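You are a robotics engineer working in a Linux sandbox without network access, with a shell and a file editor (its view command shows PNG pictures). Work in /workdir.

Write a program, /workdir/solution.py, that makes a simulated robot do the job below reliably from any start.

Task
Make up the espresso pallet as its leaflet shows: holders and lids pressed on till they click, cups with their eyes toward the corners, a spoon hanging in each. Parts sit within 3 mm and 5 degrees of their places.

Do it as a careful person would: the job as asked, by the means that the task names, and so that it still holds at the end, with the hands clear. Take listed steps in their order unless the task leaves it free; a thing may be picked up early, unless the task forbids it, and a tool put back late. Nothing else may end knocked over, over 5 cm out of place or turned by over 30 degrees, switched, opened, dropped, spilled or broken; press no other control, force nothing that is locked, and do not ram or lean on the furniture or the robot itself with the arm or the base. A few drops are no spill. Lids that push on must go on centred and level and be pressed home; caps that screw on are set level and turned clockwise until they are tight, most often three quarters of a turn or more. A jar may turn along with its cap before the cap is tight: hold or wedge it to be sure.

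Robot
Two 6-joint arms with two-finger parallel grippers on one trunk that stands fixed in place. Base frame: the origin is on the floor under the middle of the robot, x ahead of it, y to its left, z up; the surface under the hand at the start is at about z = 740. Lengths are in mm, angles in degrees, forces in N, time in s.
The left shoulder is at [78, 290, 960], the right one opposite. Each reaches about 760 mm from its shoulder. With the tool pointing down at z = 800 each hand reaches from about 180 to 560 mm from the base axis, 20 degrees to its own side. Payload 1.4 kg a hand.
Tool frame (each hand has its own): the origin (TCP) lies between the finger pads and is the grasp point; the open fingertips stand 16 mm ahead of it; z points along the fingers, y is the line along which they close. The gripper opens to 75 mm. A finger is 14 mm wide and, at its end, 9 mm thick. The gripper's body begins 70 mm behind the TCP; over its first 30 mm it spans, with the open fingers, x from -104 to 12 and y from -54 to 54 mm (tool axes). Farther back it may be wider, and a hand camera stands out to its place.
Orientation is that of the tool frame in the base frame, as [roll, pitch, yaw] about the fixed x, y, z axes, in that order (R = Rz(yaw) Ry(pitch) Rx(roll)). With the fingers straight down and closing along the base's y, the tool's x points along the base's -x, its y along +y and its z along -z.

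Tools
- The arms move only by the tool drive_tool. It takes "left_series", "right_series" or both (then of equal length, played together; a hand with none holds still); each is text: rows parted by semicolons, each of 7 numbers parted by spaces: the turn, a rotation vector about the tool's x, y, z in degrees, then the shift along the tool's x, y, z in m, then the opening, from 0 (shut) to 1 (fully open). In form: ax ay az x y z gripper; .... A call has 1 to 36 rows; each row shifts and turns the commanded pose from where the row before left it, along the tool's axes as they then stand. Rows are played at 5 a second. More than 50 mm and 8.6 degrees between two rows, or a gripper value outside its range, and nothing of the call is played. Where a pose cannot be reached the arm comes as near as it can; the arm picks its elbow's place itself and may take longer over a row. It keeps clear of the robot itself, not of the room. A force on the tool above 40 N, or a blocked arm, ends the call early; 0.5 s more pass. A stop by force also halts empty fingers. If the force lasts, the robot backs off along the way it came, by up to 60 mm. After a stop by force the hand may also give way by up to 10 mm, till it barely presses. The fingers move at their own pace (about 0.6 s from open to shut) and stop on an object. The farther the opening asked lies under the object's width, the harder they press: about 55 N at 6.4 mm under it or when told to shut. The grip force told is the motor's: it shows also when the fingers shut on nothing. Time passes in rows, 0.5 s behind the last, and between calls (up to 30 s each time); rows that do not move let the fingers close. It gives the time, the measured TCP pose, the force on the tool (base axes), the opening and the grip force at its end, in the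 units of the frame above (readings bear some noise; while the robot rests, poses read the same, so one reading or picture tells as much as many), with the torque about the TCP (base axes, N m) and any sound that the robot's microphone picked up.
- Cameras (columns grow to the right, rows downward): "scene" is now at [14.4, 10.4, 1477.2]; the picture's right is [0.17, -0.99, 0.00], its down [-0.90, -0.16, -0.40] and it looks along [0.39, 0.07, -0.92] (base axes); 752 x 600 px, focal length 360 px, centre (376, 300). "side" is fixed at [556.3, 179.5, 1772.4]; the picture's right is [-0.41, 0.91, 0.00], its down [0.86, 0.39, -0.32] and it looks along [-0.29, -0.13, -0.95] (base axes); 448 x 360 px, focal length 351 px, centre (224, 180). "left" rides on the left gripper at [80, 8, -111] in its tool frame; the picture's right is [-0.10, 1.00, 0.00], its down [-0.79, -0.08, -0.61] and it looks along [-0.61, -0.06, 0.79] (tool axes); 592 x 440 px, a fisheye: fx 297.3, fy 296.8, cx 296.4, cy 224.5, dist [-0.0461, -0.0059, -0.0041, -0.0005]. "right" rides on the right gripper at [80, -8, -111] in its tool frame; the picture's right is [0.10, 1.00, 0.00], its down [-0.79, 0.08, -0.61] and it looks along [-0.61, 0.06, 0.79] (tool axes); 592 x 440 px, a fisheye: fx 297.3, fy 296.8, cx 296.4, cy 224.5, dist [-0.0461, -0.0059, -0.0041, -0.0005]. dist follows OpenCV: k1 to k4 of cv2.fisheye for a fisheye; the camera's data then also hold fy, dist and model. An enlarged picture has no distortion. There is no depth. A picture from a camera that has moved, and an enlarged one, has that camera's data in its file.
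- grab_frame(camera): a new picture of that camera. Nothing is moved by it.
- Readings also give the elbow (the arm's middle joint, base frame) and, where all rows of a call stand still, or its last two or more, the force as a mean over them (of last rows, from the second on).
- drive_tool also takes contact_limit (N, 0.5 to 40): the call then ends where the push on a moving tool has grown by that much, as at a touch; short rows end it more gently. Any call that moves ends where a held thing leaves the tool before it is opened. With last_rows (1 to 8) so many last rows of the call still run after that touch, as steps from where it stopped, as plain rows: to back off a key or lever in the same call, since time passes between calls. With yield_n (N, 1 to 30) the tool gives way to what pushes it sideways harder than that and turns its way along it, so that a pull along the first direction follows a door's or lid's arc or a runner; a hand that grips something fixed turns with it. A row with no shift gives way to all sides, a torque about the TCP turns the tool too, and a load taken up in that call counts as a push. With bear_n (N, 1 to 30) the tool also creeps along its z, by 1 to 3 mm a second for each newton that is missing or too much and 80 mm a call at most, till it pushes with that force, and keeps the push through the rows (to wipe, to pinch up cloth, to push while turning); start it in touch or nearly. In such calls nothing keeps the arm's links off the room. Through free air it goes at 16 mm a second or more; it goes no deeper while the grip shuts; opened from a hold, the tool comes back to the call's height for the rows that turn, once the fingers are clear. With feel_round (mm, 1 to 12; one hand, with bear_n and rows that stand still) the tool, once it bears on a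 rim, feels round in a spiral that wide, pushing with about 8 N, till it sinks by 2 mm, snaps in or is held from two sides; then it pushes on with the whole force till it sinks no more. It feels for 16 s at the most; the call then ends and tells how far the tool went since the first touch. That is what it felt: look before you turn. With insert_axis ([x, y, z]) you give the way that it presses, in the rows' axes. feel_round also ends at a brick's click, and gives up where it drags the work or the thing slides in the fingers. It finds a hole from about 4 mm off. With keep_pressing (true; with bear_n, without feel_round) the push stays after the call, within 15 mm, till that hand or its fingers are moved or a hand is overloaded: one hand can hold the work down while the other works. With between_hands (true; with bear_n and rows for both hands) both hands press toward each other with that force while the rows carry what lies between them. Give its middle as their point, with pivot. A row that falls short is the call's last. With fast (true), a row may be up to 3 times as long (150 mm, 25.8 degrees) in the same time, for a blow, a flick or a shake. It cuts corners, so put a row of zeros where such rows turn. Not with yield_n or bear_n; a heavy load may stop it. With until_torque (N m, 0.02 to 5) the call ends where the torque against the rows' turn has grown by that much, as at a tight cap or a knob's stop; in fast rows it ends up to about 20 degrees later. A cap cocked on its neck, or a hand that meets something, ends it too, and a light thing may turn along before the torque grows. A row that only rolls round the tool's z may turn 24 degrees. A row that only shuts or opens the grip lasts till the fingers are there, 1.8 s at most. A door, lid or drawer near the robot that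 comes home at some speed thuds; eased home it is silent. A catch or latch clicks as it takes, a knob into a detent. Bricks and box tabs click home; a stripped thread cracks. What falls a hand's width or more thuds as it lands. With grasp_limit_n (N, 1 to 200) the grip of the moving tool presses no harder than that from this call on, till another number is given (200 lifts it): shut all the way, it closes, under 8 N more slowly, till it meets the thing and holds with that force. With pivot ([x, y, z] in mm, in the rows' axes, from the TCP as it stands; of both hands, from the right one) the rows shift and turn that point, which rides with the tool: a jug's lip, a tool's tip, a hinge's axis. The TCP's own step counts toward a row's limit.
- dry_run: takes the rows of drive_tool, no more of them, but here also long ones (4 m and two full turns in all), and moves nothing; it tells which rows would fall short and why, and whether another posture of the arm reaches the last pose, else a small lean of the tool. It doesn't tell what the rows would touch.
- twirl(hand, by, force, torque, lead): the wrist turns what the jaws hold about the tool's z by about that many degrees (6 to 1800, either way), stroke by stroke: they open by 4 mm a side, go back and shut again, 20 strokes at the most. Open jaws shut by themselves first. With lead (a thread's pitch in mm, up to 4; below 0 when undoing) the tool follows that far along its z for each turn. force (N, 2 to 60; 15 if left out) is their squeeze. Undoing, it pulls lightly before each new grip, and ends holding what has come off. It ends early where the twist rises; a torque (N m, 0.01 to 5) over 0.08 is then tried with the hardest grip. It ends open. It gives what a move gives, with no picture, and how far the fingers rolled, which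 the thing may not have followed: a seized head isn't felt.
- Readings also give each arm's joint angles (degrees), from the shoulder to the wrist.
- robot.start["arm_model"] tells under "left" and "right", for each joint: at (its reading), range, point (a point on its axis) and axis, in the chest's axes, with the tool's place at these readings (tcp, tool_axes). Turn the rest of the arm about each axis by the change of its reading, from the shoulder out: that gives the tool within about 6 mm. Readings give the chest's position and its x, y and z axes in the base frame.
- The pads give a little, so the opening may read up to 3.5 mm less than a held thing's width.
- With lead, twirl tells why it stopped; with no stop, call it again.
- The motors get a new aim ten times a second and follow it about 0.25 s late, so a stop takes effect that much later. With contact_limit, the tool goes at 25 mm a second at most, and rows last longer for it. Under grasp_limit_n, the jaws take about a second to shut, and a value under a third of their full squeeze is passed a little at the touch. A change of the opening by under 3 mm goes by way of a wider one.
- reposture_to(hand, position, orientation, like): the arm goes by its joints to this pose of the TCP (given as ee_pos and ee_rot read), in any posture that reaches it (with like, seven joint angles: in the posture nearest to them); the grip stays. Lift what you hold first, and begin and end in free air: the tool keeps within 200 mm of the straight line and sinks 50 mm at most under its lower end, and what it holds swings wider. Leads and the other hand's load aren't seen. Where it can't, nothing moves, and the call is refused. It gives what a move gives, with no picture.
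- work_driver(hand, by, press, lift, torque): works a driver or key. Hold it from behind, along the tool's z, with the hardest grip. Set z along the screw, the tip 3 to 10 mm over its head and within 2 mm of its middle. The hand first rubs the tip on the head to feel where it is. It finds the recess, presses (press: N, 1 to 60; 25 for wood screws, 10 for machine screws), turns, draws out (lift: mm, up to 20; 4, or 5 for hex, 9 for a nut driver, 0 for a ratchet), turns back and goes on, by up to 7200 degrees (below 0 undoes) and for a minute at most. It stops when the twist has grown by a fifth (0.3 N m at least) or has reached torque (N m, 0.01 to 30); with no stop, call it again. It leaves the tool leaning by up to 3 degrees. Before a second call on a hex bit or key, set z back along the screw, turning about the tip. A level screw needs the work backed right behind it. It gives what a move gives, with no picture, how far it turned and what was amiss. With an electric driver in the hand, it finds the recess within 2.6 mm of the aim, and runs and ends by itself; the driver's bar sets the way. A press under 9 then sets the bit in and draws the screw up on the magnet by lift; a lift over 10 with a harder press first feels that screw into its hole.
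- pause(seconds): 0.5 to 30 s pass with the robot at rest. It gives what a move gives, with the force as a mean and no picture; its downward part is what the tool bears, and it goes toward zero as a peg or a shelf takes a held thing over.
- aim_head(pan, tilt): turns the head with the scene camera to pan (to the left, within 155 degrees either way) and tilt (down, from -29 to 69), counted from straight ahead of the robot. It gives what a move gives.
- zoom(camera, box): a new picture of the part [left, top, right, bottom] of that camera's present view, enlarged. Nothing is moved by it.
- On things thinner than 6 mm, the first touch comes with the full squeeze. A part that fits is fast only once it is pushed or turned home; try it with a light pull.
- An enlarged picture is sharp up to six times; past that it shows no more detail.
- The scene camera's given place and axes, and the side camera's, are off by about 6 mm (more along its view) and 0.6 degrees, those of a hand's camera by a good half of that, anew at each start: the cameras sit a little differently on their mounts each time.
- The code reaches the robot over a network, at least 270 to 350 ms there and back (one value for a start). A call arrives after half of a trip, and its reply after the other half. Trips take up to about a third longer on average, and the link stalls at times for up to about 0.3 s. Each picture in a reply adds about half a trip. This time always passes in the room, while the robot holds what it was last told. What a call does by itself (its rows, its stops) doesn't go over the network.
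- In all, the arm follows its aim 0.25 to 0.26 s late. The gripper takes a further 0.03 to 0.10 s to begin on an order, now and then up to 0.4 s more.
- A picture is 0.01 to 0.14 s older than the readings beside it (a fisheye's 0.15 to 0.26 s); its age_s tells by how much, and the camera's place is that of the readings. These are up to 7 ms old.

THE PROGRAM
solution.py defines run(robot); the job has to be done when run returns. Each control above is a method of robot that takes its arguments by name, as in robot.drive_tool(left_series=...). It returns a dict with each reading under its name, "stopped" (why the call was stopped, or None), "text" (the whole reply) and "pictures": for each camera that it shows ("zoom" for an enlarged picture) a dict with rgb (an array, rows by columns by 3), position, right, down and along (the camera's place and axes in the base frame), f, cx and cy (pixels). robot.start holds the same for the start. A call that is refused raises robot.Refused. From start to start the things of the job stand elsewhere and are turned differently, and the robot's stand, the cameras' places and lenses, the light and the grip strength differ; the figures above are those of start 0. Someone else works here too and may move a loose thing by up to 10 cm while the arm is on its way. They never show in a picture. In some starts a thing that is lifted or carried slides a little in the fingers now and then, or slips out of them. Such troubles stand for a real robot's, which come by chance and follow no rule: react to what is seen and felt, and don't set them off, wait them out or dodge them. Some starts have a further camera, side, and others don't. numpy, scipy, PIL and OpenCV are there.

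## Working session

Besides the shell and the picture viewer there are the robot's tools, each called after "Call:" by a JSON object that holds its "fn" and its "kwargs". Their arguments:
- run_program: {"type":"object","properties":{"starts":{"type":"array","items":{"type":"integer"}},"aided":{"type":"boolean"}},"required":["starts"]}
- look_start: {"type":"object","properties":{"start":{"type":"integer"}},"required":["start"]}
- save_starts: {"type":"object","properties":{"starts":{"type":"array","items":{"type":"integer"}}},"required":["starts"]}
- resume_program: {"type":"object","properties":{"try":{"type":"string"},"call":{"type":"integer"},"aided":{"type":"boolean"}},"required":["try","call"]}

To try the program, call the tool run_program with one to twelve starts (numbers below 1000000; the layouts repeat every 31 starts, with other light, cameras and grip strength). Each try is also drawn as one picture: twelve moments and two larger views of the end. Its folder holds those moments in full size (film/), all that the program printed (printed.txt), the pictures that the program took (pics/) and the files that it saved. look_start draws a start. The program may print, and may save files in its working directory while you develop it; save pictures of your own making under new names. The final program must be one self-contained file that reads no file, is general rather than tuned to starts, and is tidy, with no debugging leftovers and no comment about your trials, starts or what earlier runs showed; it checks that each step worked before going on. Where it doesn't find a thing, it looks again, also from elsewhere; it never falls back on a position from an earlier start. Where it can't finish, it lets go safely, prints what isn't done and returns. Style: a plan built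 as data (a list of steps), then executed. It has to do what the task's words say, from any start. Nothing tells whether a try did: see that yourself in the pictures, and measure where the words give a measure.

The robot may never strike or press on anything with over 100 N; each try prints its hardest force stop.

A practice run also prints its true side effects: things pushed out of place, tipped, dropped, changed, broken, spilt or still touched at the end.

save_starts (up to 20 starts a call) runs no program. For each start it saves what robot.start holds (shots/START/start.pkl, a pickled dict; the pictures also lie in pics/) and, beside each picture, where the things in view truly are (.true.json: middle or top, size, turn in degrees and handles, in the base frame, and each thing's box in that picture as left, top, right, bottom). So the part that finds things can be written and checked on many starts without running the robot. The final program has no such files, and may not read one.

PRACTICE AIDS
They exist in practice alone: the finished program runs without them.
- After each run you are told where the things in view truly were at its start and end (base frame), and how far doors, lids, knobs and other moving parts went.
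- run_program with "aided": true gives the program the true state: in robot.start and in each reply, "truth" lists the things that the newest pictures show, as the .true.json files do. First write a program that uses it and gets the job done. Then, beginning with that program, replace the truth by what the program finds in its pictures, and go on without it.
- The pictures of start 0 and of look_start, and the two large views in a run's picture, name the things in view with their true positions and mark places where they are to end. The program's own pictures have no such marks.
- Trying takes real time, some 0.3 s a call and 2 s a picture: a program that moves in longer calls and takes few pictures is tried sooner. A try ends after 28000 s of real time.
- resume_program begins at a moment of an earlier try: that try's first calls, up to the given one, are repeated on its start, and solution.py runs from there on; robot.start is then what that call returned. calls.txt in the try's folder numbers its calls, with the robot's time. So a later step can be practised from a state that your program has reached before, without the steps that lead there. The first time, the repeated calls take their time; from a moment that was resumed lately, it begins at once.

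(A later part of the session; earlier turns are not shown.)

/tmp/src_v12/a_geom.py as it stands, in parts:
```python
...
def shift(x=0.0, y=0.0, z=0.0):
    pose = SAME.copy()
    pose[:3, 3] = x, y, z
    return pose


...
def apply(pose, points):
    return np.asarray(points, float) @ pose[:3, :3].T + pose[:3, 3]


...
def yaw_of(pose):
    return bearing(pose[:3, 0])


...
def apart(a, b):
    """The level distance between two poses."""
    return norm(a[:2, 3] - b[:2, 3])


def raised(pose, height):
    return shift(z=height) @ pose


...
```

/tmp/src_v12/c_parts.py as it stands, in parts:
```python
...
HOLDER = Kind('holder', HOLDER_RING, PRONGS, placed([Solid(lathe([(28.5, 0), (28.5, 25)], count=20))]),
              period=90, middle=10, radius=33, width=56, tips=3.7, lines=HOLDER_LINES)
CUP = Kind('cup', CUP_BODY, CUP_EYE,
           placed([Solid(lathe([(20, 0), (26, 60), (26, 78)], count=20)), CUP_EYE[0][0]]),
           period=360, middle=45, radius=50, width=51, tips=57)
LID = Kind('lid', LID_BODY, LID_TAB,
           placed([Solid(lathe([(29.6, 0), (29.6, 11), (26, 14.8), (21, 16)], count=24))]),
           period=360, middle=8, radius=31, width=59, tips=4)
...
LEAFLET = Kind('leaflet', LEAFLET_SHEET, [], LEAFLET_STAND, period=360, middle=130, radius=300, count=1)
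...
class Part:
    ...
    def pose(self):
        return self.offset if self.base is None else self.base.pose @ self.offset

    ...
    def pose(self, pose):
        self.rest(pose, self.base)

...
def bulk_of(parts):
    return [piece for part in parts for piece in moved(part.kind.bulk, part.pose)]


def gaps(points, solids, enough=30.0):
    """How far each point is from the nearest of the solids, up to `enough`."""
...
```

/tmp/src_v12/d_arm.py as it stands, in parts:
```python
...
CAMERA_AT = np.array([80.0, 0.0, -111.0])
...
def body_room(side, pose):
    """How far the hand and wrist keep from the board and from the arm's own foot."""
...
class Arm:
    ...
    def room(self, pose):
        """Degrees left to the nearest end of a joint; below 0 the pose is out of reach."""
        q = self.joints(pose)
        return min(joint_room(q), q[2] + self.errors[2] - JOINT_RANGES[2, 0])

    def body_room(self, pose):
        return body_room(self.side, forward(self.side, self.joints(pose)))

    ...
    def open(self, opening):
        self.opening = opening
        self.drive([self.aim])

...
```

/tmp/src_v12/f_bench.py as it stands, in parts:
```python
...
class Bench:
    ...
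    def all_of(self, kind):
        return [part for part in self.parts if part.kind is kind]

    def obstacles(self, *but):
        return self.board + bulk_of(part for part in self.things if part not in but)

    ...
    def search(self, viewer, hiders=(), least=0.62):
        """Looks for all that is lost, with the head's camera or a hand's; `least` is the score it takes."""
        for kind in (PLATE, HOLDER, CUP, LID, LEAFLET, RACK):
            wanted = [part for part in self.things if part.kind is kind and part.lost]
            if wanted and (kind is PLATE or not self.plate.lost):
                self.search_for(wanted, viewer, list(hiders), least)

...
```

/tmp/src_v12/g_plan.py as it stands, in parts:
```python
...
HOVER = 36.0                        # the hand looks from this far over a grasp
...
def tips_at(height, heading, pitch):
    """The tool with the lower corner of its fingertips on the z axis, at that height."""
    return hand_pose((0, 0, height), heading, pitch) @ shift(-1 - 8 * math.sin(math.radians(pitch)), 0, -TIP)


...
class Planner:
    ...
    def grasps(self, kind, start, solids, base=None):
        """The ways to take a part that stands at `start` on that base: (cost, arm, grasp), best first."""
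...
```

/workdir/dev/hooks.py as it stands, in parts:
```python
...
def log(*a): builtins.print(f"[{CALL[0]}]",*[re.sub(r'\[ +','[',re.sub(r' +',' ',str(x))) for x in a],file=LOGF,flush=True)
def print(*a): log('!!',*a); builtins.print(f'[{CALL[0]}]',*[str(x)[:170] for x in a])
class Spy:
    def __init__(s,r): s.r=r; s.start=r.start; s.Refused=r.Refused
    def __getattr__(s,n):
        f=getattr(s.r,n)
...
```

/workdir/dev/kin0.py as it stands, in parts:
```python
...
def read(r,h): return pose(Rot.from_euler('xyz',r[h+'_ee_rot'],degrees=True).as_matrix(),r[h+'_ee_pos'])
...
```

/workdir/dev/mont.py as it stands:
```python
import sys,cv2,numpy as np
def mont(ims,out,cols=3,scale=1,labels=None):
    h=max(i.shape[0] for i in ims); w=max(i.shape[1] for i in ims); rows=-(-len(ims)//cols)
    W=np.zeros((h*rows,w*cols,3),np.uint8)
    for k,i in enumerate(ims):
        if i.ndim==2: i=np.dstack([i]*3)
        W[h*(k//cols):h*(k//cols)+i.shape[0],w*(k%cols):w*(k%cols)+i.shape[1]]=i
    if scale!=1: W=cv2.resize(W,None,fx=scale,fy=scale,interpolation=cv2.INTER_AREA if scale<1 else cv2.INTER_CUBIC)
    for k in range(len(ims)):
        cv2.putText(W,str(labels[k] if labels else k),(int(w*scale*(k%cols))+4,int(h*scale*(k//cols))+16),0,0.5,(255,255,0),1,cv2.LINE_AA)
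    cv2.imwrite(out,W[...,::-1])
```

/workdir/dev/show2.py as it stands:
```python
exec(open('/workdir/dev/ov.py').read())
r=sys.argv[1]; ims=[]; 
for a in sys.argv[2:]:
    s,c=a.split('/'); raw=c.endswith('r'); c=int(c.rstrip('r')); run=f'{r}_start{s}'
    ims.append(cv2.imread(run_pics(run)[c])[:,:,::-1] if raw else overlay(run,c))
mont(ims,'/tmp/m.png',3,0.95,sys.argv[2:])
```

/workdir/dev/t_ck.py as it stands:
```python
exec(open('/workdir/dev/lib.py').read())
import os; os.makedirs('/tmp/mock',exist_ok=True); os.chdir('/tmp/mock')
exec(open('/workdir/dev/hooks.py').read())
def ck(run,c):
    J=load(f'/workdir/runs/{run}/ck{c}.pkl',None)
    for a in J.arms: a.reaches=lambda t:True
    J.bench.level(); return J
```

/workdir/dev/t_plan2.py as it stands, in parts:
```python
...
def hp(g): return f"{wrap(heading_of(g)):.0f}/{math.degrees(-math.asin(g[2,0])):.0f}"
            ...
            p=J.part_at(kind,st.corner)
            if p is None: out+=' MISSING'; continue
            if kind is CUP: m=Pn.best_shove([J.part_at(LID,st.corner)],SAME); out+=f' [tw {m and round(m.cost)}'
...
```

View /tmp/m.png

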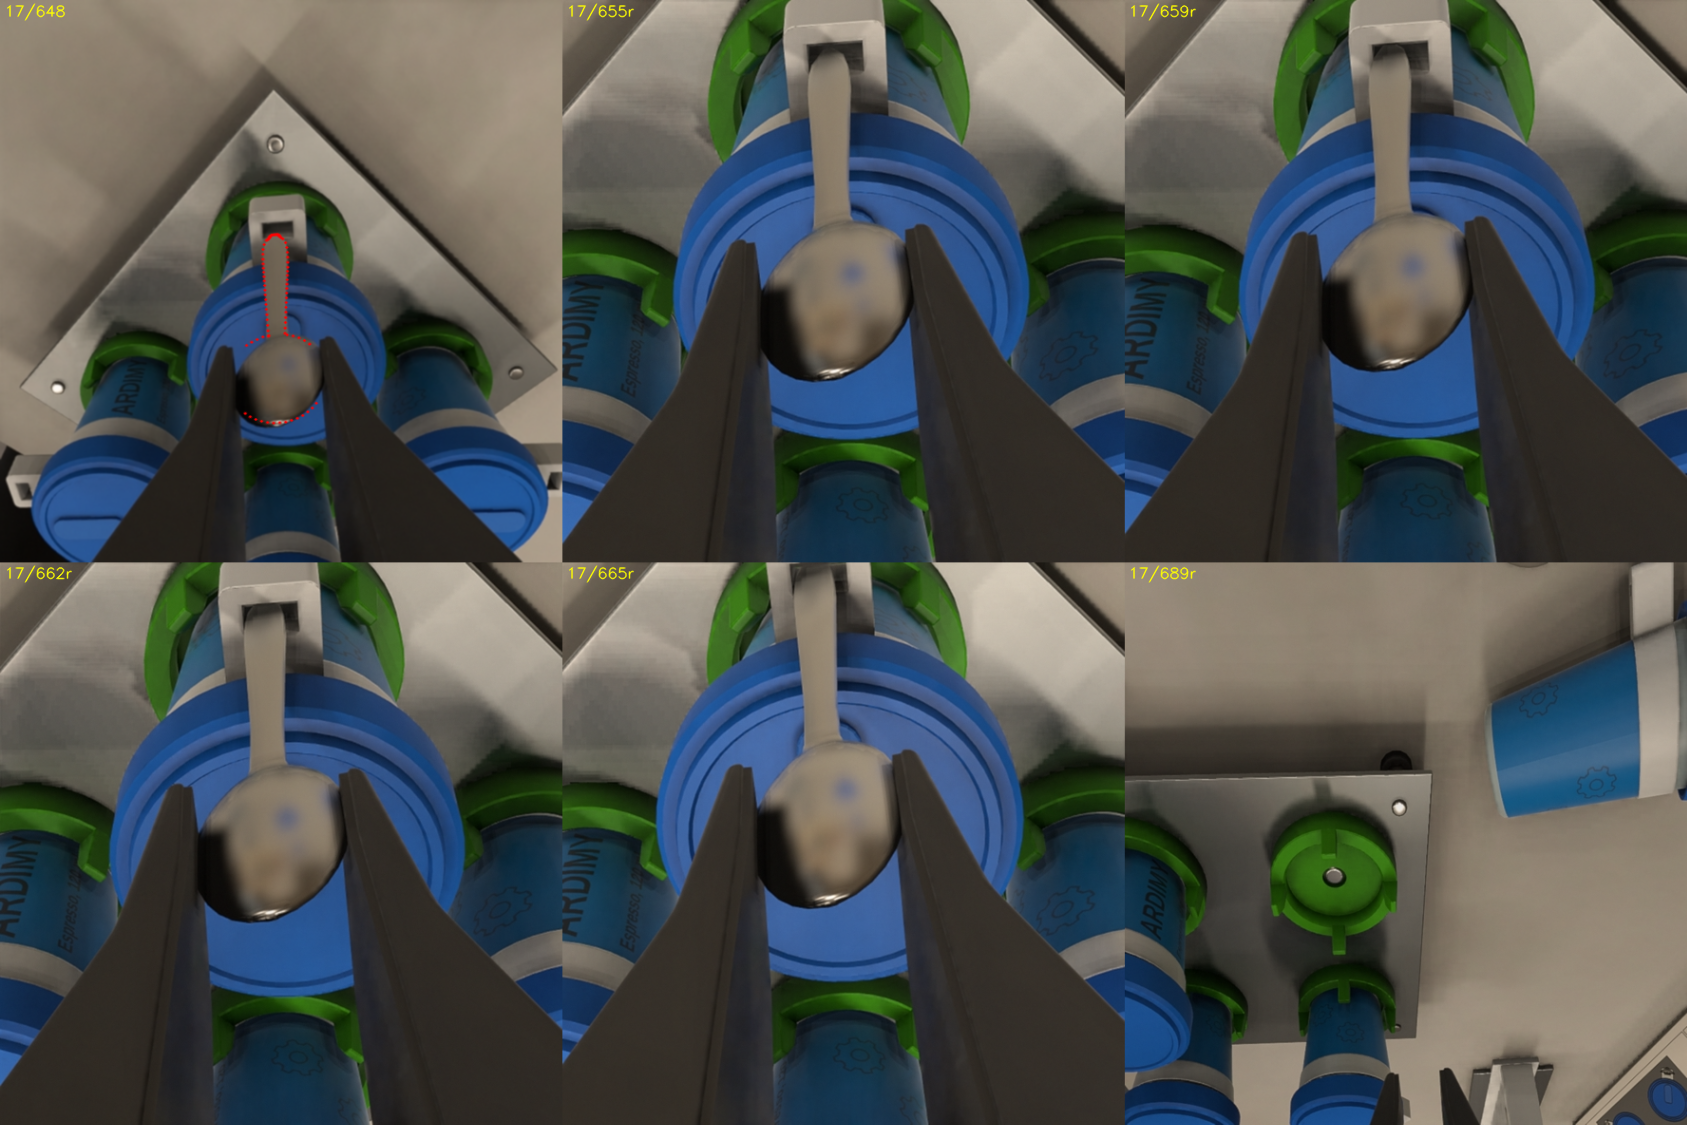

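```bash
cd /workdir; rm /tmp/m.png; python3 dev/show2.py 026 19/289 19/316 19/344 19/346 19/310r 21/996r 21/999r 75/986r 20/838 2>&1 | tail -5
```

```text
(no output)
```

View /tmp/m.png

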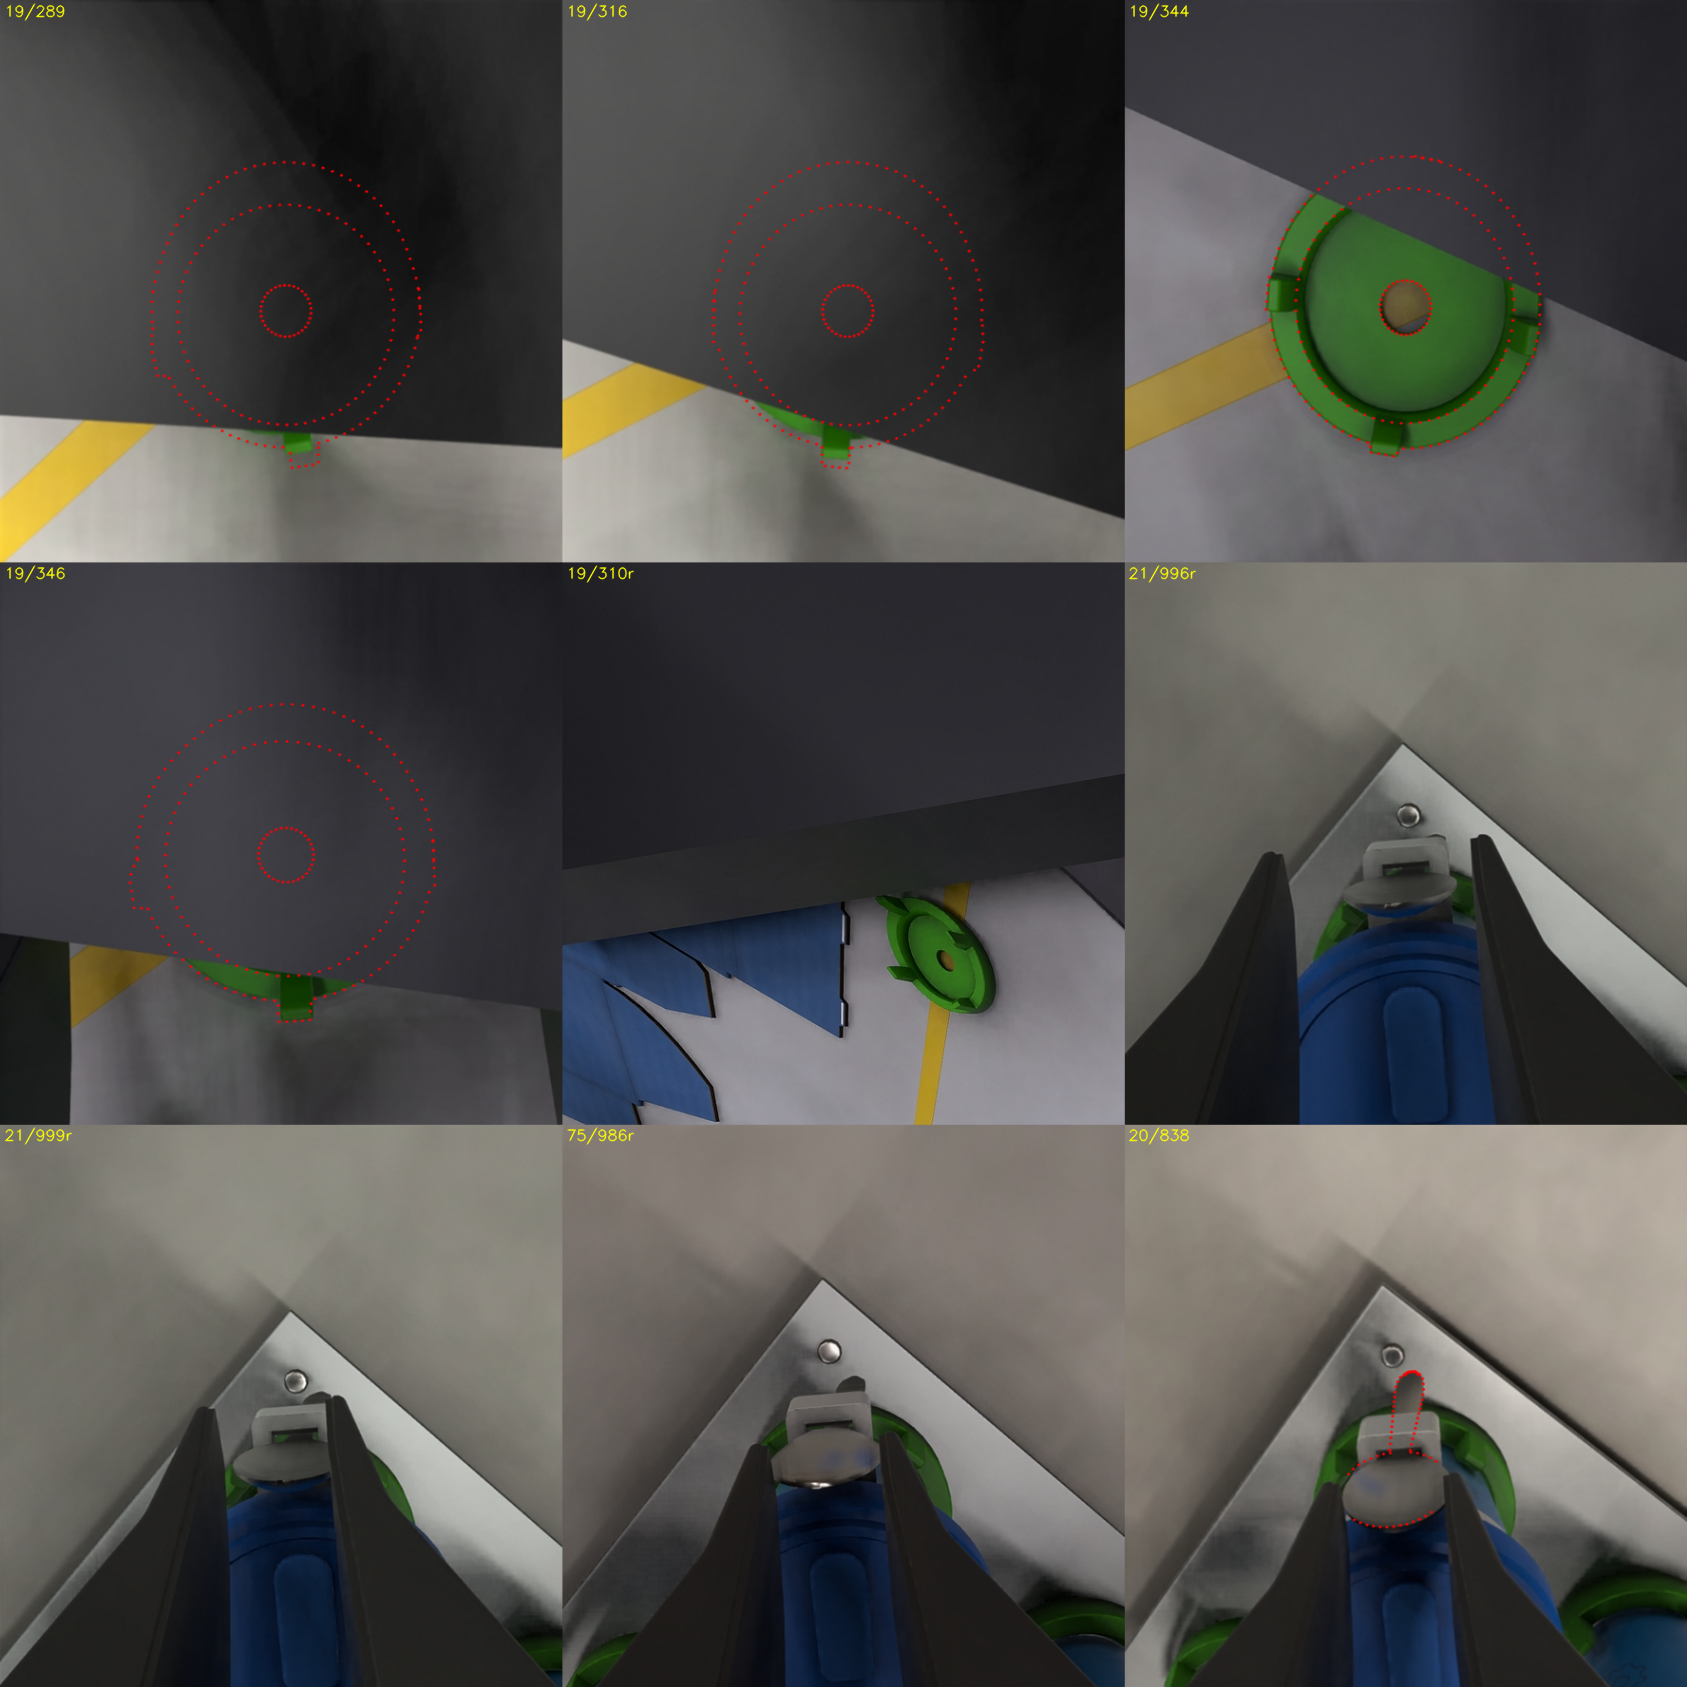

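```bash
cd /workdir; export OMP_NUM_THREADS=1 OPENBLAS_NUM_THREADS=1; cat > dev/t_19.py <<'EOF'
exec(open('/workdir/dev/t_ck.py').read())
import builtins; P=builtins.print
J=ck('026_start19',282); B=J.bench; Pn=J.planner
h=[p for p in B.all_of(HOLDER) if p.base is None][0]
for c,a,g in Pn.grasps(HOLDER,h.pose,B.obstacles(h))[:60]:
    t=h.pose@g; cam=apply(t,CAMERA_AT); cam2=apply(raised(t,HOVER),CAMERA_AT)
    P(round(c,1),a.name,hp(t),cam.round(),round(a.body_room(t)),[round(gaps(np.linspace(x,h.middle,30),B.board).min()) for x in (cam,cam2)])
P(apply(B.board[0][1],B.board[0][0].points))
EOF
(timeout 200 python3 dev/t_19.py > /tmp/a.txt 2>&1 & timeout 200 python3 dev/t_plan2.py 026_start19:282 > /tmp/b.txt 2>&1; wait); cat /tmp/a.txt /tmp/b.txt | cut -c1-600
```

```text
3.8 right h-3 p-24 [ 164. -193.  895.] 19 [10, 14]
3.9 right h12 p-24 [ 165. -199.  895.] 19 [10, 14]
4.2 right h27 p-24 [ 167. -205.  895.] 17 [12, 15]
4.5 right h-3 p-16 [ 144. -192.  890.] 15 [-4, 2]
4.6 left h27 p-24 [ 167. -205.  895.] 15 [12, 15]
4.7 right h12 p-16 [ 145. -204.  890.] 14 [-3, 3]
5.2 right h-33 p-24 [ 168. -182.  895.] 14 [13, 15]
5.9 left h12 p-16 [ 145. -204.  890.] 11 [-3, 3]
5.9 right h27 p-16 [ 149. -214.  890.] 7 [0, 4]
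6.6 left h27 p-16 [ 149. -214.  890.] 4 [0, 4]
[[ -77.5 -449.5  790.6]
 [ -77.5 -449.5  860.6]
 [ -77.5  450.5  790.6]
 [ -77.5  450.5  860.6]
 [ 158.5 -449.5  790.6]
 [ 158.5 -449.5  860.6]
 [ 158.5  450.5  790.6]
 [ 158.5  450.5  860.6]]
Traceback (most recent call last):
  File "/workdir/dev/t_plan2.py", line 20, in <module>
    if kind is CUP: m=Pn.best_shove([J.part_at(LID,st.corner)],SAME); out+=f' [tw {m and round(m.cost)}'
                      ~~~~~~~~~~~~~^^^^^^^^^^^^^^^^^^^^^^^^^^^^^^^^^
  File "/workdir/src/g_plan.py", line 169, in best_shove
    for cost, arm, grasp in self.grasps(handle.kind, handle.pose, self.bench.obstacles(handle))]
                                        ^^^^^^^^^^^
AttributeError: 'NoneType' object has no attribute 'kind'
```

```bash
cd /workdir; export OMP_NUM_THREADS=1 OPENBLAS_NUM_THREADS=1; sed -i 's/if p is None: out+=/if p is None or J.part_at(LID,st.corner) is None: out+=/' dev/t_plan2.py; cat > dev/t_19.py <<'EOF'
exec(open('/workdir/dev/t_ck.py').read())
import builtins; P=builtins.print
J=ck('026_start19',282); B=J.bench; Pn=J.planner
for p in B.loose:
    if p.kind in (CUP,LID):
        so=B.obstacles(p); g=Pn.grasps(p.kind,p.pose,so); g2=Pn.grasps(p.kind,p.pose,B.board+bulk_of(B.all_of(LEAFLET)))
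        P(p.kind.name,p.pose[:2,3].round(),round(yaw_of(p.pose)),[round(apart(p.pose,shift(*a.shoulder))) for a in J.arms],len(g),[(round(c),a.name[0],hp(p.pose@x)) for c,a,x in g[:4]],len(g2),[(round(c),a.name[0],hp(p.pose@x)) for c,a,x in g2[:4]])
P(B.all_of(LEAFLET)[0].pose)
for a in J.arms:
  for p in B.all_of(LID):
    P(a.name,p.pose[:2,3].round(),[(pi,round(max(min(a.room(p.pose@tips_at(4,h,pi)),a.room(raised(p.pose@tips_at(4,h,pi),36))+2) for h in range(0,360,15)))) for pi in (24,38,45,53,60,66,72)])
EOF
(timeout 200 python3 dev/t_19.py > /tmp/a.txt 2>&1 & timeout 200 python3 dev/t_plan2.py 026_start19:282 > /tmp/b.txt 2>&1; wait); cat /tmp/a.txt /tmp/b.txt | cut -c1-600
```

```text
cup [685. 144.] 36 [645, 767] 1 [(10, 'l', 'h-9 p38')] 10 [(7, 'l', 'h6 p45'), (7, 'l', 'h-9 p45'), (7, 'l', 'h6 p49'), (7, 'l', 'h-9 p49')]
cup [584. 227.] -58 [529, 743] 48 [(3, 'l', 'h107 p-0'), (3, 'l', 'h107 p-8'), (3, 'l', 'h107 p-16'), (4, 'l', 'h107 p-24')] 48 [(3, 'l', 'h107 p-0'), (3, 'l', 'h107 p-8'), (3, 'l', 'h107 p-16'), (4, 'l', 'h107 p-24')]
cup [628.  90.] 136 [606, 689] 12 [(4, 'l', 'h-44 p38'), (4, 'l', 'h-14 p31'), (4, 'l', 'h-44 p45'), (4, 'l', 'h-29 p31')] 27 [(3, 'l', 'h-29 p38'), (4, 'l', 'h-14 p38'), (4, 'l', 'h-44 p38'), (4, 'l', 'h-14 p31')]
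cup [512. 122.] -54 [486, 618] 75 [(2, 'l', 'h81 p-0'), (2, 'l', 'h81 p8'), (2, 'l', 'h81 p-8'), (3, 'l', 'h81 p-16')] 78 [(2, 'l', 'h81 p-0'), (2, 'l', 'h81 p8'), (2, 'l', 'h81 p-8'), (3, 'l', 'h81 p-16')]
lid [ 535. -159.] -125 [661, 496] 19 [(2, 'r', 'h55 p8'), (2, 'r', 'h-5 p8'), (2, 'r', 'h25 p8'), (2, 'r', 'h10 p8')] 123 [(2, 'r', 'h115 p-0'), (2, 'r', 'h-80 p-0'), (2, 'r', 'h-20 p8'), (2, 'r', 'h55 p8')]
lid [ 639. -107.] 55 [708, 611] 10 [(4, 'r', 'h10 p38'), (4, 'r', 'h25 p31'), (4, 'r', 'h10 p31'), (5, 'r', 'h55 p38')] 24 [(4, 'r', 'h25 p38'), (4, 'r', 'h10 p38'), (4, 'r', 'h40 p38'), (4, 'r', 'h-5 p38')]
lid [717. -51.] -112 [745, 702] 0 [] 0 []
lid [745.  69.] 115 [723, 778] 0 [] 0 []
[[   0.7    0.7   -0.   665.4]
 [  -0.7    0.7   -0.  -201.5]
 [   0.     0.     1.   740. ]
 [   0.     0.     0.     1. ]]
left [ 535. -159.] [(24, -9), (38, -9), (45, 27), (53, 43), (60, 53), (66, 52), (72, 48)]
left [ 639. -107.] [(24, -9), (38, -9), (45, -9), (53, 11), (60, 29), (66, 38), (72, 43)]
left [717. -51.] [(24, -9), (38, -9), (45, -9), (53, -9), (60, -9), (66, 8), (72, 20)]
left [745.  69.] [(24, -9), (38, -9), (45, -9), (53, -9), (60, 19), (66, 30), (72, 37)]
right [ 535. -159.] [(24, 61), (38, 73), (45, 65), (53, 58), (60, 49), (66, 45), (72, 36)]
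right [ 639. -107.] [(24, -10), (38, 37), (45, 51), (53, 59), (60, 60), (66, 54), (72, 43)]
right [717. -51.] [(24, -10), (38, -10), (45, -10), (53, 9), (60, 28), (66, 37), (72, 42)]
right [745.  69.] [(24, -10), (38, -10), (45, -10), (53, -10), (60, -10), (66, -10), (72, -10)]
026_start19:282 0s
  holder:;;;;; r-15/-24(5); 2s
  cup: l135/8(4); l165/-0(4); l-150/38(5) r-150/-0(4); l-45/38(12); 6s
  lid: r-180/8(4); r-30/31(6); NONE NONE 3s
  spoon: r0/31/8H0c(23); r0/-8/8H-180c(8); r0/8/8H-180c(7); r0/8/15H-180c(6); 6s
  check: MISSING MISSING [tw 2 re l-180/8/15(9) Sl-90/8(3) Sl-180/16(2) az l48/25,l3/25] MISSING MISSING [tw 2 re r-180/8/15(9) Sr-90/8(3) Sr-180/16(2) az r47/25,r2/25] 3s
```

```bash
cd /workdir; cat > dev/t_fl.py <<'EOF'
import re,glob,math,numpy as np
num=lambda s:[float(x) for x in s.split()]
for f in sorted(glob.glob('/workdir/runs/02[3-6]_*/log.txt')):
    cur=None; last=None
    for l in open(f):
        m=re.search(r'survey >>>> spoon \[(.*?)\]',l)
        if m:
            tw=num(m[1])[5]; 
            if cur and cur.get('done'):
                L=last; print(cur['s'],'=> lean',L,'tw',tw); cur=None
            lasttw=tw
        m=re.search(r'sight_spoon (\w+) lean \[(.*?)\] tool \[(.*?)\] w (\S+)',l)
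        if m:
            last=num(m[2]); t=num(m[3]); w=float(m[4])
            if cur and not cur.get('done') and t[2]<13:
                ax=cur['ax']; h=t[2]; half=(2.5,9.8)[ax]*math.sqrt(max(0,1-(h/15.1)**2)); play=w/2-half; k=math.radians(h+13.3)
                cur['s']+=f" |{'' if m[1]=='True' else 'X'}{last[ax]:.1f} [{(t[ax]-play)/k:.1f},{(t[ax]+play)/k:.1f}]"
        m=re.search(r'\[(\d+)\] choose ==== straddle .* h(\S+) p(\S+) ->',l)
        if m: ax=int(abs(float(m[2]))==180); cur=dict(ax=ax,s=f"{f.split('/')[-2][:3]}/{f.split('/')[-2][9:]}/{m[1]} ax{ax} p{m[3]} from {last} tw {lasttw}")
        if 'straighten >>>>' in l and cur: cur['done']=1
EOF
python3 dev/t_fl.py > /tmp/fl.txt; grep ax1 /tmp/fl.txt | cut -c1-230; echo; grep ax0 /tmp/fl.txt | tail -48 | cut -c1-230
```

```text
023/93/863 ax1 p16 from [-0.6, 5.9] tw -1.1 |5.2 [-2.5,6.2] |5.2 [-3.2,6.4] |3.2 [-7.0,1.4] |1.2 [-9.4,-0.2] => lean [-4.3, 1.9] tw 1.4
024/14/1197 ax1 p16 from [-2.1, -5.4] tw 0.5 |-5.1 [0.3,1.3] |-5.0 [4.3,6.0] |-4.7 [4.4,6.3] |-1.8 [6.6,8.7] |2.8 [9.5,11.1] |3.1 [7.7,9.0] |3.0 [5.8,7.0] |2.8 [1.9,4.7] => lean [-3.2, 3.0] tw -2.7
026/20/826 ax1 p-8 from [-1.2, 5.4] tw -1.2 |1.9 [-2.3,-1.6] |2.2 [-3.4,0.1] |-3.6 [-8.5,-3.2] |-1.9 [-3.9,-1.2] |-1.9 [-3.5,-1.0] |-1.1 [0.2,2.1] => lean [-2.2, -0.8] tw 0.3
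026/21/987 ax1 p-24 from [-0.0, 0.0] tw 0.9 |X5.0 [-0.3,5.3] => lean [-1.8, 5.2] tw 0.7
026/21/1005 ax1 p-24 from [-1.8, 5.2] tw 0.7 |X5.2 [3.5,6.4] => lean [-3.4, 5.1] tw -0.3
026/21/1165 ax1 p-24 from [-1.5, 5.1] tw -3.3 |X5.1 [-1.1,3.8] => lean [-2.8, 5.0] tw -2.0
026/21/1234 ax1 p-24 from [-1.4, -0.1] tw 1.5 |X5.3 [-3.0,6.9] => lean [0.9, 6.8] tw 0.5
026/21/1252 ax1 p-24 from [0.9, 6.8] tw 0.5 |X6.8 [3.1,6.5] => lean [2.5, 5.0] tw 5.2
026/75/974 ax1 p-16 from [0.0, 4.9] tw 0.6 |X4.9 [-0.2,3.9] => lean [-0.3, 5.1] tw 1.2
026/75/992 ax1 p-16 from [-0.3, 5.1] tw 1.2 |X4.9 [-3.1,2.1] => lean [0.6, 3.8] tw 0.2
026/75/1111 ax1 p-16 from [0.4, 4.2] tw -0.6 |X4.2 [-3.8,-2.2] => lean [1.0, 1.4] tw -0.7

023/96/1334 ax0 p8 from [6.6, -4.9] tw -1.2 |3.3 [-3.2,0.6] |X3.3 [-6.5,-3.1] => lean [3.3, -3.6] tw -1.0
023/96/1354 ax0 p-0 from [3.3, -3.6] tw -1.0 |X4.2 [1.1,4.7] => lean [3.5, -5.0] tw 1.0
023/96/1373 ax0 p8 from [3.5, -5.0] tw 1.0 |X2.7 [-1.9,0.4] => lean [-3.0, -4.4] tw 1.2
023/98/1351 ax0 p16 from [4.8, -0.1] tw -2.0 |0.8 [-0.2,3.3] => lean [-0.1, 1.6] tw -2.1
023/98/1377 ax0 p16 from [6.6, -0.9] tw 0.6 |3.5 [-0.7,5.4] |3.4 [-6.7,-0.4] |3.5 [-6.7,-0.4] |3.4 [-8.7,-2.2] |1.3 [-11.5,-5.4] => lean [-0.6, -1.2] tw 0.6
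023/98/1409 ax0 p8 from [4.5, -0.2] tw -2.2 |-5.5 [-5.9,-2.2] |-4.6 [-2.0,1.4] |-4.7 [1.6,5.0] |X-4.7 [5.1,8.6] => lean [0.5, -0.4] tw -0.2
024/12/858 ax0 p16 from [-3.8, -0.6] tw -0.6 |-1.1 [-0.2,3.8] => lean [-1.2, -0.3] tw -1.5
024/12/884 ax0 p8 from [6.1, 0.6] tw -0.3 |-5.7 [-1.9,1.9] |-5.6 [-1.9,1.9] |2.2 [3.8,6.9] |2.8 [0.6,4.1] |2.9 [-2.8,0.8] |1.8 [-3.9,-0.2] |0.3 [-6.7,-3.0] => lean [-2.7, 0.9] tw -1.3
024/12/920 ax0 p8 from [3.4, -1.8] tw -1.1 |3.5 [-0.1,3.7] |4.2 [-2.3,1.3] |X4.2 [-2.6,1.0] => lean [3.9, -0.4] tw 0.3
024/12/942 ax0 p8 from [3.9, -0.4] tw 0.3 |X4.5 [1.0,2.1] => lean [-2.0, -0.1] tw -1.2
024/13/938 ax0 p8 from [6.0, -1.3] tw -0.3 |2.6 [-0.0,5.1] |3.4 [-2.3,2.8] |1.4 [-6.4,-1.3] => lean [0.1, -0.1] tw 0.9
024/13/1251 ax0 p8 from [7.3, -1.6] tw -0.4 |0.5 [0.4,5.0] => lean [-1.9, -0.7] tw -0.3
024/13/1372 ax0 p8 from [6.0, -1.6] tw 1.3 |-3.3 [-1.1,3.2] |-2.4 [-1.1,3.2] |-2.1 [2.1,6.4] |1.0 [5.3,9.6] => lean [-0.8, -1.3] tw 0.3
024/14/1068 ax0 p8 from [-1.3, -1.1] tw -0.6 |3.0 [1.3,3.2] |3.0 [-0.2,1.8] |3.0 [-4.2,-1.6] |2.6 [-5.0,-2.2] |0.5 [-7.6,-5.1] => lean [-0.3, 0.8] tw -0.1
024/14/1101 ax0 p31 from [-6.4, 5.4] tw -0.7 |1.4 [-0.8,2.7] |1.1 [-0.6,3.4] => lean [2.7, 5.3] tw -0.0
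024/14/1120 ax0 p45 from [2.7, 5.3] tw -0.0 |1.7 [-6.3,1.8] |1.6 [-8.0,-0.1] |2.5 [-8.7,-0.7] |X2.5 [-11.8,-4.0] => lean [2.4, 4.4] tw -4.9
024/14/1148 ax0 p31 from [2.4, 4.4] tw -4.9 |1.4 [0.2,3.2] => lean [2.4, 4.7] tw -4.6
024/14/1172 ax0 p16 from [4.5, -4.7] tw 3.3 |-3.6 [-5.6,-1.8] |-3.5 [-3.0,0.9] |-3.4 [-0.1,3.8] |-1.5 [2.8,6.7] |-0.8 [3.8,7.5] => lean [-2.1, -5.4] tw 0.5
024/14/1231 ax0 p8 from [-3.2, 3.0] tw -2.7 |5.7 [7.9,12.3] |3.4 [1.5,6.0] |0.3 [-1.5,2.7] => lean [1.8, 1.3] tw -1.0
024/14/1279 ax0 p45 from [2.1, 5.2] tw -0.6 => lean [3.9, 5.0] tw -0.5
024/14/1299 ax0 p31 from [3.9, 5.0] tw -0.5 |1.9 [0.2,8.1] |2.1 [-2.2,4.7] |1.7 [-6.2,0.8] |2.0 [-8.4,-1.5] |1.7 [-9.4,-2.3] |-0.6 [-11.4,-4.6] => lean [1.2, 4.8] tw 0.1
024/15/937 ax0 p8 from [7.4, 2.0] tw 0.2 |4.5 [-0.7,5.0] |4.0 [-5.3,0.4] |0.3 [-8.3,-2.4] => lean [-0.0, 2.0] tw 0.4
024/15/998 ax0 p8 from [-0.5, 0.3] tw -0.2 |-1.7 [-2.3,4.4] |-1.7 [-0.7,6.0] |-1.7 [-0.9,6.0] |-1.6 [0.9,8.1] |-1.7 [1.8,8.8] |-1.3 [3.4,10.2] => lean [-2.7, 0.6] tw 0.3
025/16/963 ax0 p16 from [-0.4, -0.8] tw 0.0 |-4.1 [-1.8,3.4] |0.1 [0.5,5.9] => lean [1.1, -0.6] tw 0.2
025/16/990 ax0 p8 from [7.0, -0.9] tw 4.8 |3.1 [-1.1,1.6] |2.8 [-2.7,-0.4] |0.7 [-6.8,-4.6] => lean [-1.7, 0.7] tw 2.0
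025/16/1019 ax0 p8 from [7.2, 2.8] tw 1.9 |-5.8 [-0.6,3.2] |-5.6 [-0.8,2.9] |-5.9 [0.7,4.5] |-4.6 [4.5,8.0] |2.4 [7.8,11.5] |-0.0 [5.8,9.4] => lean [1.6, 0.5] tw 1.5
025/18/865 ax0 p16 from [5.5, 2.5] tw -1.4 |1.3 [-1.7,3.2] => lean [-0.9, 1.9] tw 0.3
025/18/893 ax0 p8 from [-3.4, -0.1] tw -3.6 |0.0 [0.2,-0.2] => lean [0.9, 0.2] tw 1.8
025/18/921 ax0 p8 from [8.5, -4.3] tw 1.3 |-4.9 [3.1,2.9] |-4.1 [3.1,2.9] |3.5 [5.4,5.0] |2.8 [5.7,5.3] |X2.8 [2.0,1.8] => lean [-0.4, -0.2] tw 2.3
025/18/976 ax0 p8 from [-0.4, -0.2] tw -1.0 |-0.1 [-2.7,1.7] => lean [-1.8, 1.7] tw -0.1
025/44/879 ax0 p8 from [6.8, -4.0] tw -3.4 |-2.2 [-1.8,3.4] |-1.2 [0.7,5.9] => lean [-0.2, -2.4] tw -4.0
025/44/914 ax0 p8 from [4.8, 4.3] tw -1.9 |X3.8 [-3.6,0.9] => lean [-4.6, 0.7] tw -0.5
025/44/931 ax0 p8 from [-4.6, 0.7] tw -0.5 |-3.3 [-2.7,1.6] |-0.2 [0.1,4.2] => lean [-2.2, 1.0] tw -0.8
026/20/861 ax0 p8 from [3.2, -0.3] tw 8.4 |1.1 [-3.2,-1.9] => lean [-4.3, 0.4] tw 1.9
026/20/879 ax0 p8 from [-4.3, 0.4] tw 1.9 |-0.5 [-2.7,0.1] => lean [-1.8, 0.4] tw 2.2
026/20/904 ax0 p16 from [4.8, -1.3] tw 1.3 |3.1 [-0.3,4.4] |3.1 [-2.7,1.6] |3.1 [-4.0,0.3] |3.2 [-7.2,-2.8] |3.1 [-9.6,-5.3] |1.4 [-13.0,-8.7] |-0.5 [-14.6,-10.3] => lean [-0.6, -1.6] tw 3.1
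026/20/958 ax0 p8 from [-0.6, -1.6] tw 1.8 |-3.7 [-4.4,1.3] |-3.6 [-3.9,1.9] |-5.2 [-1.1,4.7] |-2.6 [2.1,8.1] |-1.2 [2.1,8.1] => lean [-2.2, -0.0] tw 0.7
026/21/895 ax0 p16 from [-5.1, -0.3] tw -0.1 |4.4 [-1.1,4.3] |-0.3 [-6.1,-0.9] => lean [-0.0, 0.0] tw 0.4
026/21/1023 ax0 p16 from [-3.4, 5.1] tw -0.3 |3.4 [-2.8,0.2] |3.4 [-3.3,-0.3] |3.4 [-5.3,-2.7] |3.3 [-5.6,-2.8] |7.9 [-8.5,-5.9] |X7.9 [-11.5,-10.6] => lean [-3.2, 4.3] tw 2.9
026/21/1058 ax0 p8 from [5.8, -2.3] tw 1.4 |2.0 [-2.2,0.6] |-0.4 [-4.0,-1.5] => lean [-1.7, -0.8] tw 0.2
026/21/1105 ax0 p8 from [-1.7, -0.8] tw 0.7 |-1.6 [-0.9,5.1] |-1.7 [-0.6,5.3] |-1.5 [1.1,6.9] |0.8 [3.9,9.8] => lean [-0.3, -0.8] tw -1.5
026/21/1147 ax0 p8 from [-3.7, 5.1] tw -0.9 |-0.7 [-3.6,1.5] => lean [-1.5, 5.1] tw -3.3
026/21/1184 ax0 p8 from [-2.8, 5.0] tw -2.0 |3.4 [0.3,0.3] |X3.4 [-2.1,-2.3] => lean [-0.0, 5.3] tw -2.7
026/75/927 ax0 p8 from [4.0, -0.1] tw -6.6 |4.4 [-3.1,3.1] |3.0 [-3.3,2.8] |0.3 [-6.9,-0.8] => lean [-1.2, 1.0] tw -5.2
026/75/956 ax0 p8 from [8.0, 1.9] tw -1.5 |0.9 [0.2,0.9] => lean [0.0, 4.9] tw 0.6
026/75/1035 ax0 p8 from [0.6, 3.8] tw 0.6 |X5.9 [-1.0,4.6] => lean [-3.3, -0.6] tw -0.3
026/75/1053 ax0 p8 from [-3.3, -0.6] tw -0.3 |-1.0 [0.5,4.8] => lean [0.9, -0.4] tw -1.7
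026/75/1087 ax0 p8 from [-0.4, 1.3] tw -6.9 |-0.1 [-0.0,0.6] => lean [-0.6, 1.1] tw -5.5
```

```bash
cd /workdir; cat > dev/t_rel.py <<'EOF'
exec(open('/workdir/dev/lib.py').read())
for f in sorted(glob.glob('/workdir/runs/02[4-6]_*/log.txt')):
    head=low=lu=None
    for l in open(f):
        m=re.search(r'==== move (\w+) spoon .* (h\S+ p\S+) -> \[(.*?)\] (H\S+) base cup drop (\d+)',l)
        if m: head=f"{m[1][0]} {m[2]:10s} {m[4]:5s} d{m[5]:2s} {[round(float(x)) for x in m[3].split()[:2]]}"; low=[]
        m=re.search(r'\] lower \[(.*?)\]',l)
        if m and head: low.append(float(m[1].split()[1]))
        m=re.search(r'\[(\d+)\] survey >>>> spoon \[(.*?)\]',l)
        if m and head:
            t=[float(x) for x in m[2].split()]; print(f.split('/')[-2][:3],f.split('/')[-2][9:],m[1],head,'y',low[-3:],'rx',t[3],'tw',t[5],'***' if abs(t[3])>3.3 else ''); head=None
EOF
python3 dev/t_rel.py | sort -k4,4 -k9,9 | cut -c1-150
```

```text
026 20 665 l h0 p49     H-180 d8  [302, 133] y [-0.2, 0.4, -0.4] rx -0.5 tw 5.7 
024 13 1022 l h0 p8      H-180 d8  [313, 31] y [-0.5, -0.8, -0.4] rx -0.9 tw -0.2 
024 13 1251 l h0 p8      H180  d8  [324, 173] y [-0.3, -0.6, -0.8] rx -1.6 tw -0.4 
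024 13 938 l h0 p8      H180  d8  [324, 172] y [-1.0, -1.2, -1.1] rx -1.3 tw -0.3 
025 16 772 l h0 p53     H-180 d8  [329, 116] y [-0.2, 0.3, -0.3] rx -0.9 tw -0.3 
026 21 756 l h0 p8      H-0   d8  [427, 226] y [-0.2, 0.5, 0.1] rx -5.8 tw -3.9 ***
025 18 596 l h-180 p8   H0    d8  [438, 14] y [-0.1, -0.9, 0.3] rx 3.1 tw -2.3 
026 75 638 l h0 p8      H-0   d8  [439, 45] y [-0.1, 0.4, 0.4] rx -0.2 tw 0.2 
025 18 733 l h0 p8      H0    d8  [441, 152] y [-0.3, -0.2, -0.8] rx 0.7 tw -1.2 
026 20 601 l h-180 p-0  H180  d8  [441, 128] y [-1.3, -1.5, -1.6] rx -5.4 tw -1.0 ***
026 75 846 l h-180 p-0  H-0   d8  [444, 183] y [-0.1, 0.8, 0.4] rx 5.2 tw -1.7 ***
025 44 727 l h0 p16     H-0   d8  [451, 10] y [0.1, 0.4, 0.3] rx 2.4 tw -0.1 
024 13 589 l h0 p16     H-0   d8  [454, 28] y [-0.2, 0.5, 0.0] rx 1.7 tw 0.7 
025 44 600 l h-180 p-0  H0    d8  [459, 147] y [-0.9, -0.8, -0.4] rx -4.5 tw -0.7 ***
024 12 582 l h0 p16     H-0   d8  [460, 16] y [0.0, 0.4, 0.2] rx 0.4 tw 1.3 
024 13 708 l h0 p8      H0    d8  [462, 169] y [-0.2, 0.2, -0.1] rx -0.2 tw 1.1 
024 12 785 l h0 p-0     H180  d8  [463, 154] y [-0.1, 0.4, -0.2] rx -3.0 tw -1.7 
024 15 847 l h-180 p-0  H-180 d8  [468, 194] y [1.4, 0.8, 0.8] rx -0.2 tw 0.4 
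025 16 578 l h0 p24     H0    d8  [469, -19] y [-0.3, -0.3, -0.2] rx 2.0 tw -0.8 
025 16 709 l h-180 p-0  H180  d8  [471, 120] y [-1.5, -0.9, -1.3] rx -0.4 tw -0.7 
024 15 599 l h0 p16     H0    d8  [480, 56] y [0.3, 0.6, 1.1] rx 1.5 tw -0.7 
024 14 758 l h0 p38     H0    d8  [522, -19] y [1.4, 2.5, 0.1] rx 0.6 tw 0.3 
026 21 825 l h0 p38     H180  d15 [287, 220] y [-0.9, -1.2, -0.2] rx -3.2 tw -0.8 
025 17 840 l h0 p53     H180  d15 [299, 141] y [0.7, 1.0, 1.3] rx 0.6 tw -1.7 
025 18 796 l h0 p49     H180  d15 [303, 151] y [-0.0, -0.3, 0.5] rx -0.7 tw 1.9 
026 75 702 l h0 p45     H-180 d15 [304, 187] y [-0.0, -0.3, 0.2] rx 0.0 tw -5.1 
025 44 871 l h-13 p49   H167  d15 [311, 9] y [] rx -5.5 tw 0.3 ***
024 13 1161 l h0 p8      H-180 d15 [314, 30] y [-1.1, -0.5, -0.0] rx 0.1 tw 1.2 
024 13 1372 l h0 p8      H-180 d15 [315, 33] y [-0.1, 0.4, -0.3] rx -1.7 tw 1.3 
024 13 831 l h0 p8      H-180 d15 [316, 30] y [0.6, 0.2, 0.2] rx -0.3 tw 0.2 
025 44 799 l h0 p49     H180  d15 [318, 153] y [-0.3, 0.4, 0.5] rx -0.1 tw -0.7 
024 13 1100 l h0 p8      H180  d15 [324, 173] y [0.1, 0.3, -0.2] rx 0.7 tw -1.1 
024 12 651 l h0 p53     H180  d15 [325, 155] y [-0.1, -0.2, 0.0] rx 0.4 tw 0.1 
024 13 768 l h0 p49     H180  d15 [325, 172] y [-0.7, 0.2, -0.4] rx -1.8 tw -0.8 
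024 15 670 l h0 p49     H180  d15 [328, 181] y [-0.5, 0.2, 0.5] rx 2.3 tw 0.0 
024 14 894 l h0 p8      H180  d15 [413, 151] y [0.0, 0.3, 0.2] rx 0.4 tw -0.0 
026 21 633 l h0 p8      H0    d15 [428, 87] y [-0.0, 0.2, 0.2] rx -0.5 tw 1.4 
025 17 695 l h0 p-0     H180  d15 [438, 140] y [-0.2, -0.3, -0.9] rx 0.6 tw 3.0 
026 75 912 r h0 p45     H-180 d8  [297, 46] y [0.1, -0.1, -0.5] rx 0.2 tw -0.8 
026 21 694 r h0 p31     H-180 d15 [288, 82] y [-1.0, -0.5, -0.1] rx -0.4 tw -1.0 
026 21 564 r h0 p24     H-180 d15 [291, 82] y [1.1, 1.0, 0.5] rx 0.4 tw -1.1 
026 21 888 r h0 p31     H-180 d15 [291, 77] y [0.4, 0.4, -0.2] rx -0.3 tw -1.4 
026 20 818 r h0 p16     H180  d15 [293, -6] y [-0.7, -0.4, -0.1] rx -1.2 tw 1.7 
026 20 533 r h0 p16     H-180 d15 [294, -7] y [-0.5, -0.1, -0.5] rx -0.8 tw -1.7 
025 18 669 r h0 p31     H180  d15 [297, 17] y [-0.3, 0.0, 0.4] rx 1.6 tw -0.9 
025 17 614 r h0 p16     H-180 d15 [299, 3] y [0.5, 1.0, 1.6] rx 2.5 tw -1.7 
025 18 526 r h0 p24     H-180 d15 [299, 15] y [0.1, 1.0, 0.8] rx 1.4 tw -4.6 
025 18 858 r h0 p38     H180  d15 [299, 13] y [0.8, 0.3, 0.7] rx 3.6 tw -5.9 ***
025 17 920 r h0 p16     H-180 d15 [301, -2] y [-0.0, -0.2, 0.2] rx 0.1 tw -1.2 
026 75 576 r h0 p31     H180  d15 [302, 45] y [0.5, 0.2, 0.5] rx 1.2 tw -0.6 
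026 75 783 r h0 p38     H-180 d15 [302, 45] y [0.4, 0.4, -0.0] rx 0.5 tw -1.7 
025 44 830 r h13 p45    H-167 d15 [311, 9] y [] rx -4.2 tw -13.2 ***
025 44 537 r h0 p31     H-180 d15 [312, 13] y [1.4, 1.0, 1.5] rx 1.2 tw -0.8 
025 44 661 r h0 p38     H-180 d15 [312, 13] y [-0.6, -0.1, -0.1] rx -0.5 tw 4.4 
024 13 648 r h0 p38     H-180 d15 [314, 34] y [-1.0, 0.5, -0.5] rx 1.3 tw -2.2 
024 13 525 r h0 p31     H-180 d15 [318, 34] y [0.2, 0.2, 0.1] rx 2.7 tw -0.6 
024 12 515 r h0 p16     H180  d15 [323, 17] y [-0.8, -0.9, -1.4] rx -3.0 tw 0.2 
024 12 851 r h0 p24     H-180 d15 [323, 14] y [1.4, 1.0, 1.2] rx 0.7 tw 0.9 
024 12 715 r h0 p16     H-180 d15 [324, 14] y [-0.2, 0.4, 0.4] rx -1.1 tw 0.4 
025 16 647 r h0 p24     H180  d15 [328, -21] y [0.4, -0.6, -0.3] rx 3.4 tw 1.6 ***
025 16 834 r h0 p31     H180  d15 [331, -24] y [1.8, 1.8, 2.0] rx 3.9 tw -0.0 ***
025 16 516 r h0 p24     H180  d15 [332, -21] y [-0.8, -1.2, -0.7] rx 5.0 tw -4.9 ***
024 15 918 r h0 p38     H-180 d15 [341, 42] y [0.2, 0.4, 0.5] rx 1.4 tw -2.0 
024 15 745 r h0 p31     H180  d15 [344, 40] y [-0.6, -0.8, -0.5] rx 1.7 tw -0.3 
024 15 535 r h0 p31     H180  d15 [345, 40] y [1.0, 0.7, 0.2] rx -4.1 tw -1.3 ***
024 14 1028 r h0 p38     H180  d15 [384, 10] y [1.4, 1.9, 0.9] rx -4.0 tw -0.0 ***
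024 14 826 r h0 p31     H180  d15 [385, 17] y [-1.2, -1.3, -1.2] rx -0.6 tw 1.5 
026 20 743 r h0 p16     H180  d15 [433, -14] y [2.1, 1.8, 1.9] rx -0.2 tw 0.8 
025 17 771 r h-13 p24   H167  d15 [435, 2] y [-0.3, 0.5, 0.1] rx -1.7 tw -1.1 
024 14 961 r h0 p45     H-0   d22 [551, 118] y [0.5, -0.1, 0.2] rx -4.6 tw -0.2 ***
024 14 692 r h0 p45     H0    d15 [554, 117] y [0.1, 0.6, 0.3] rx 0.8 tw 0.0 
```

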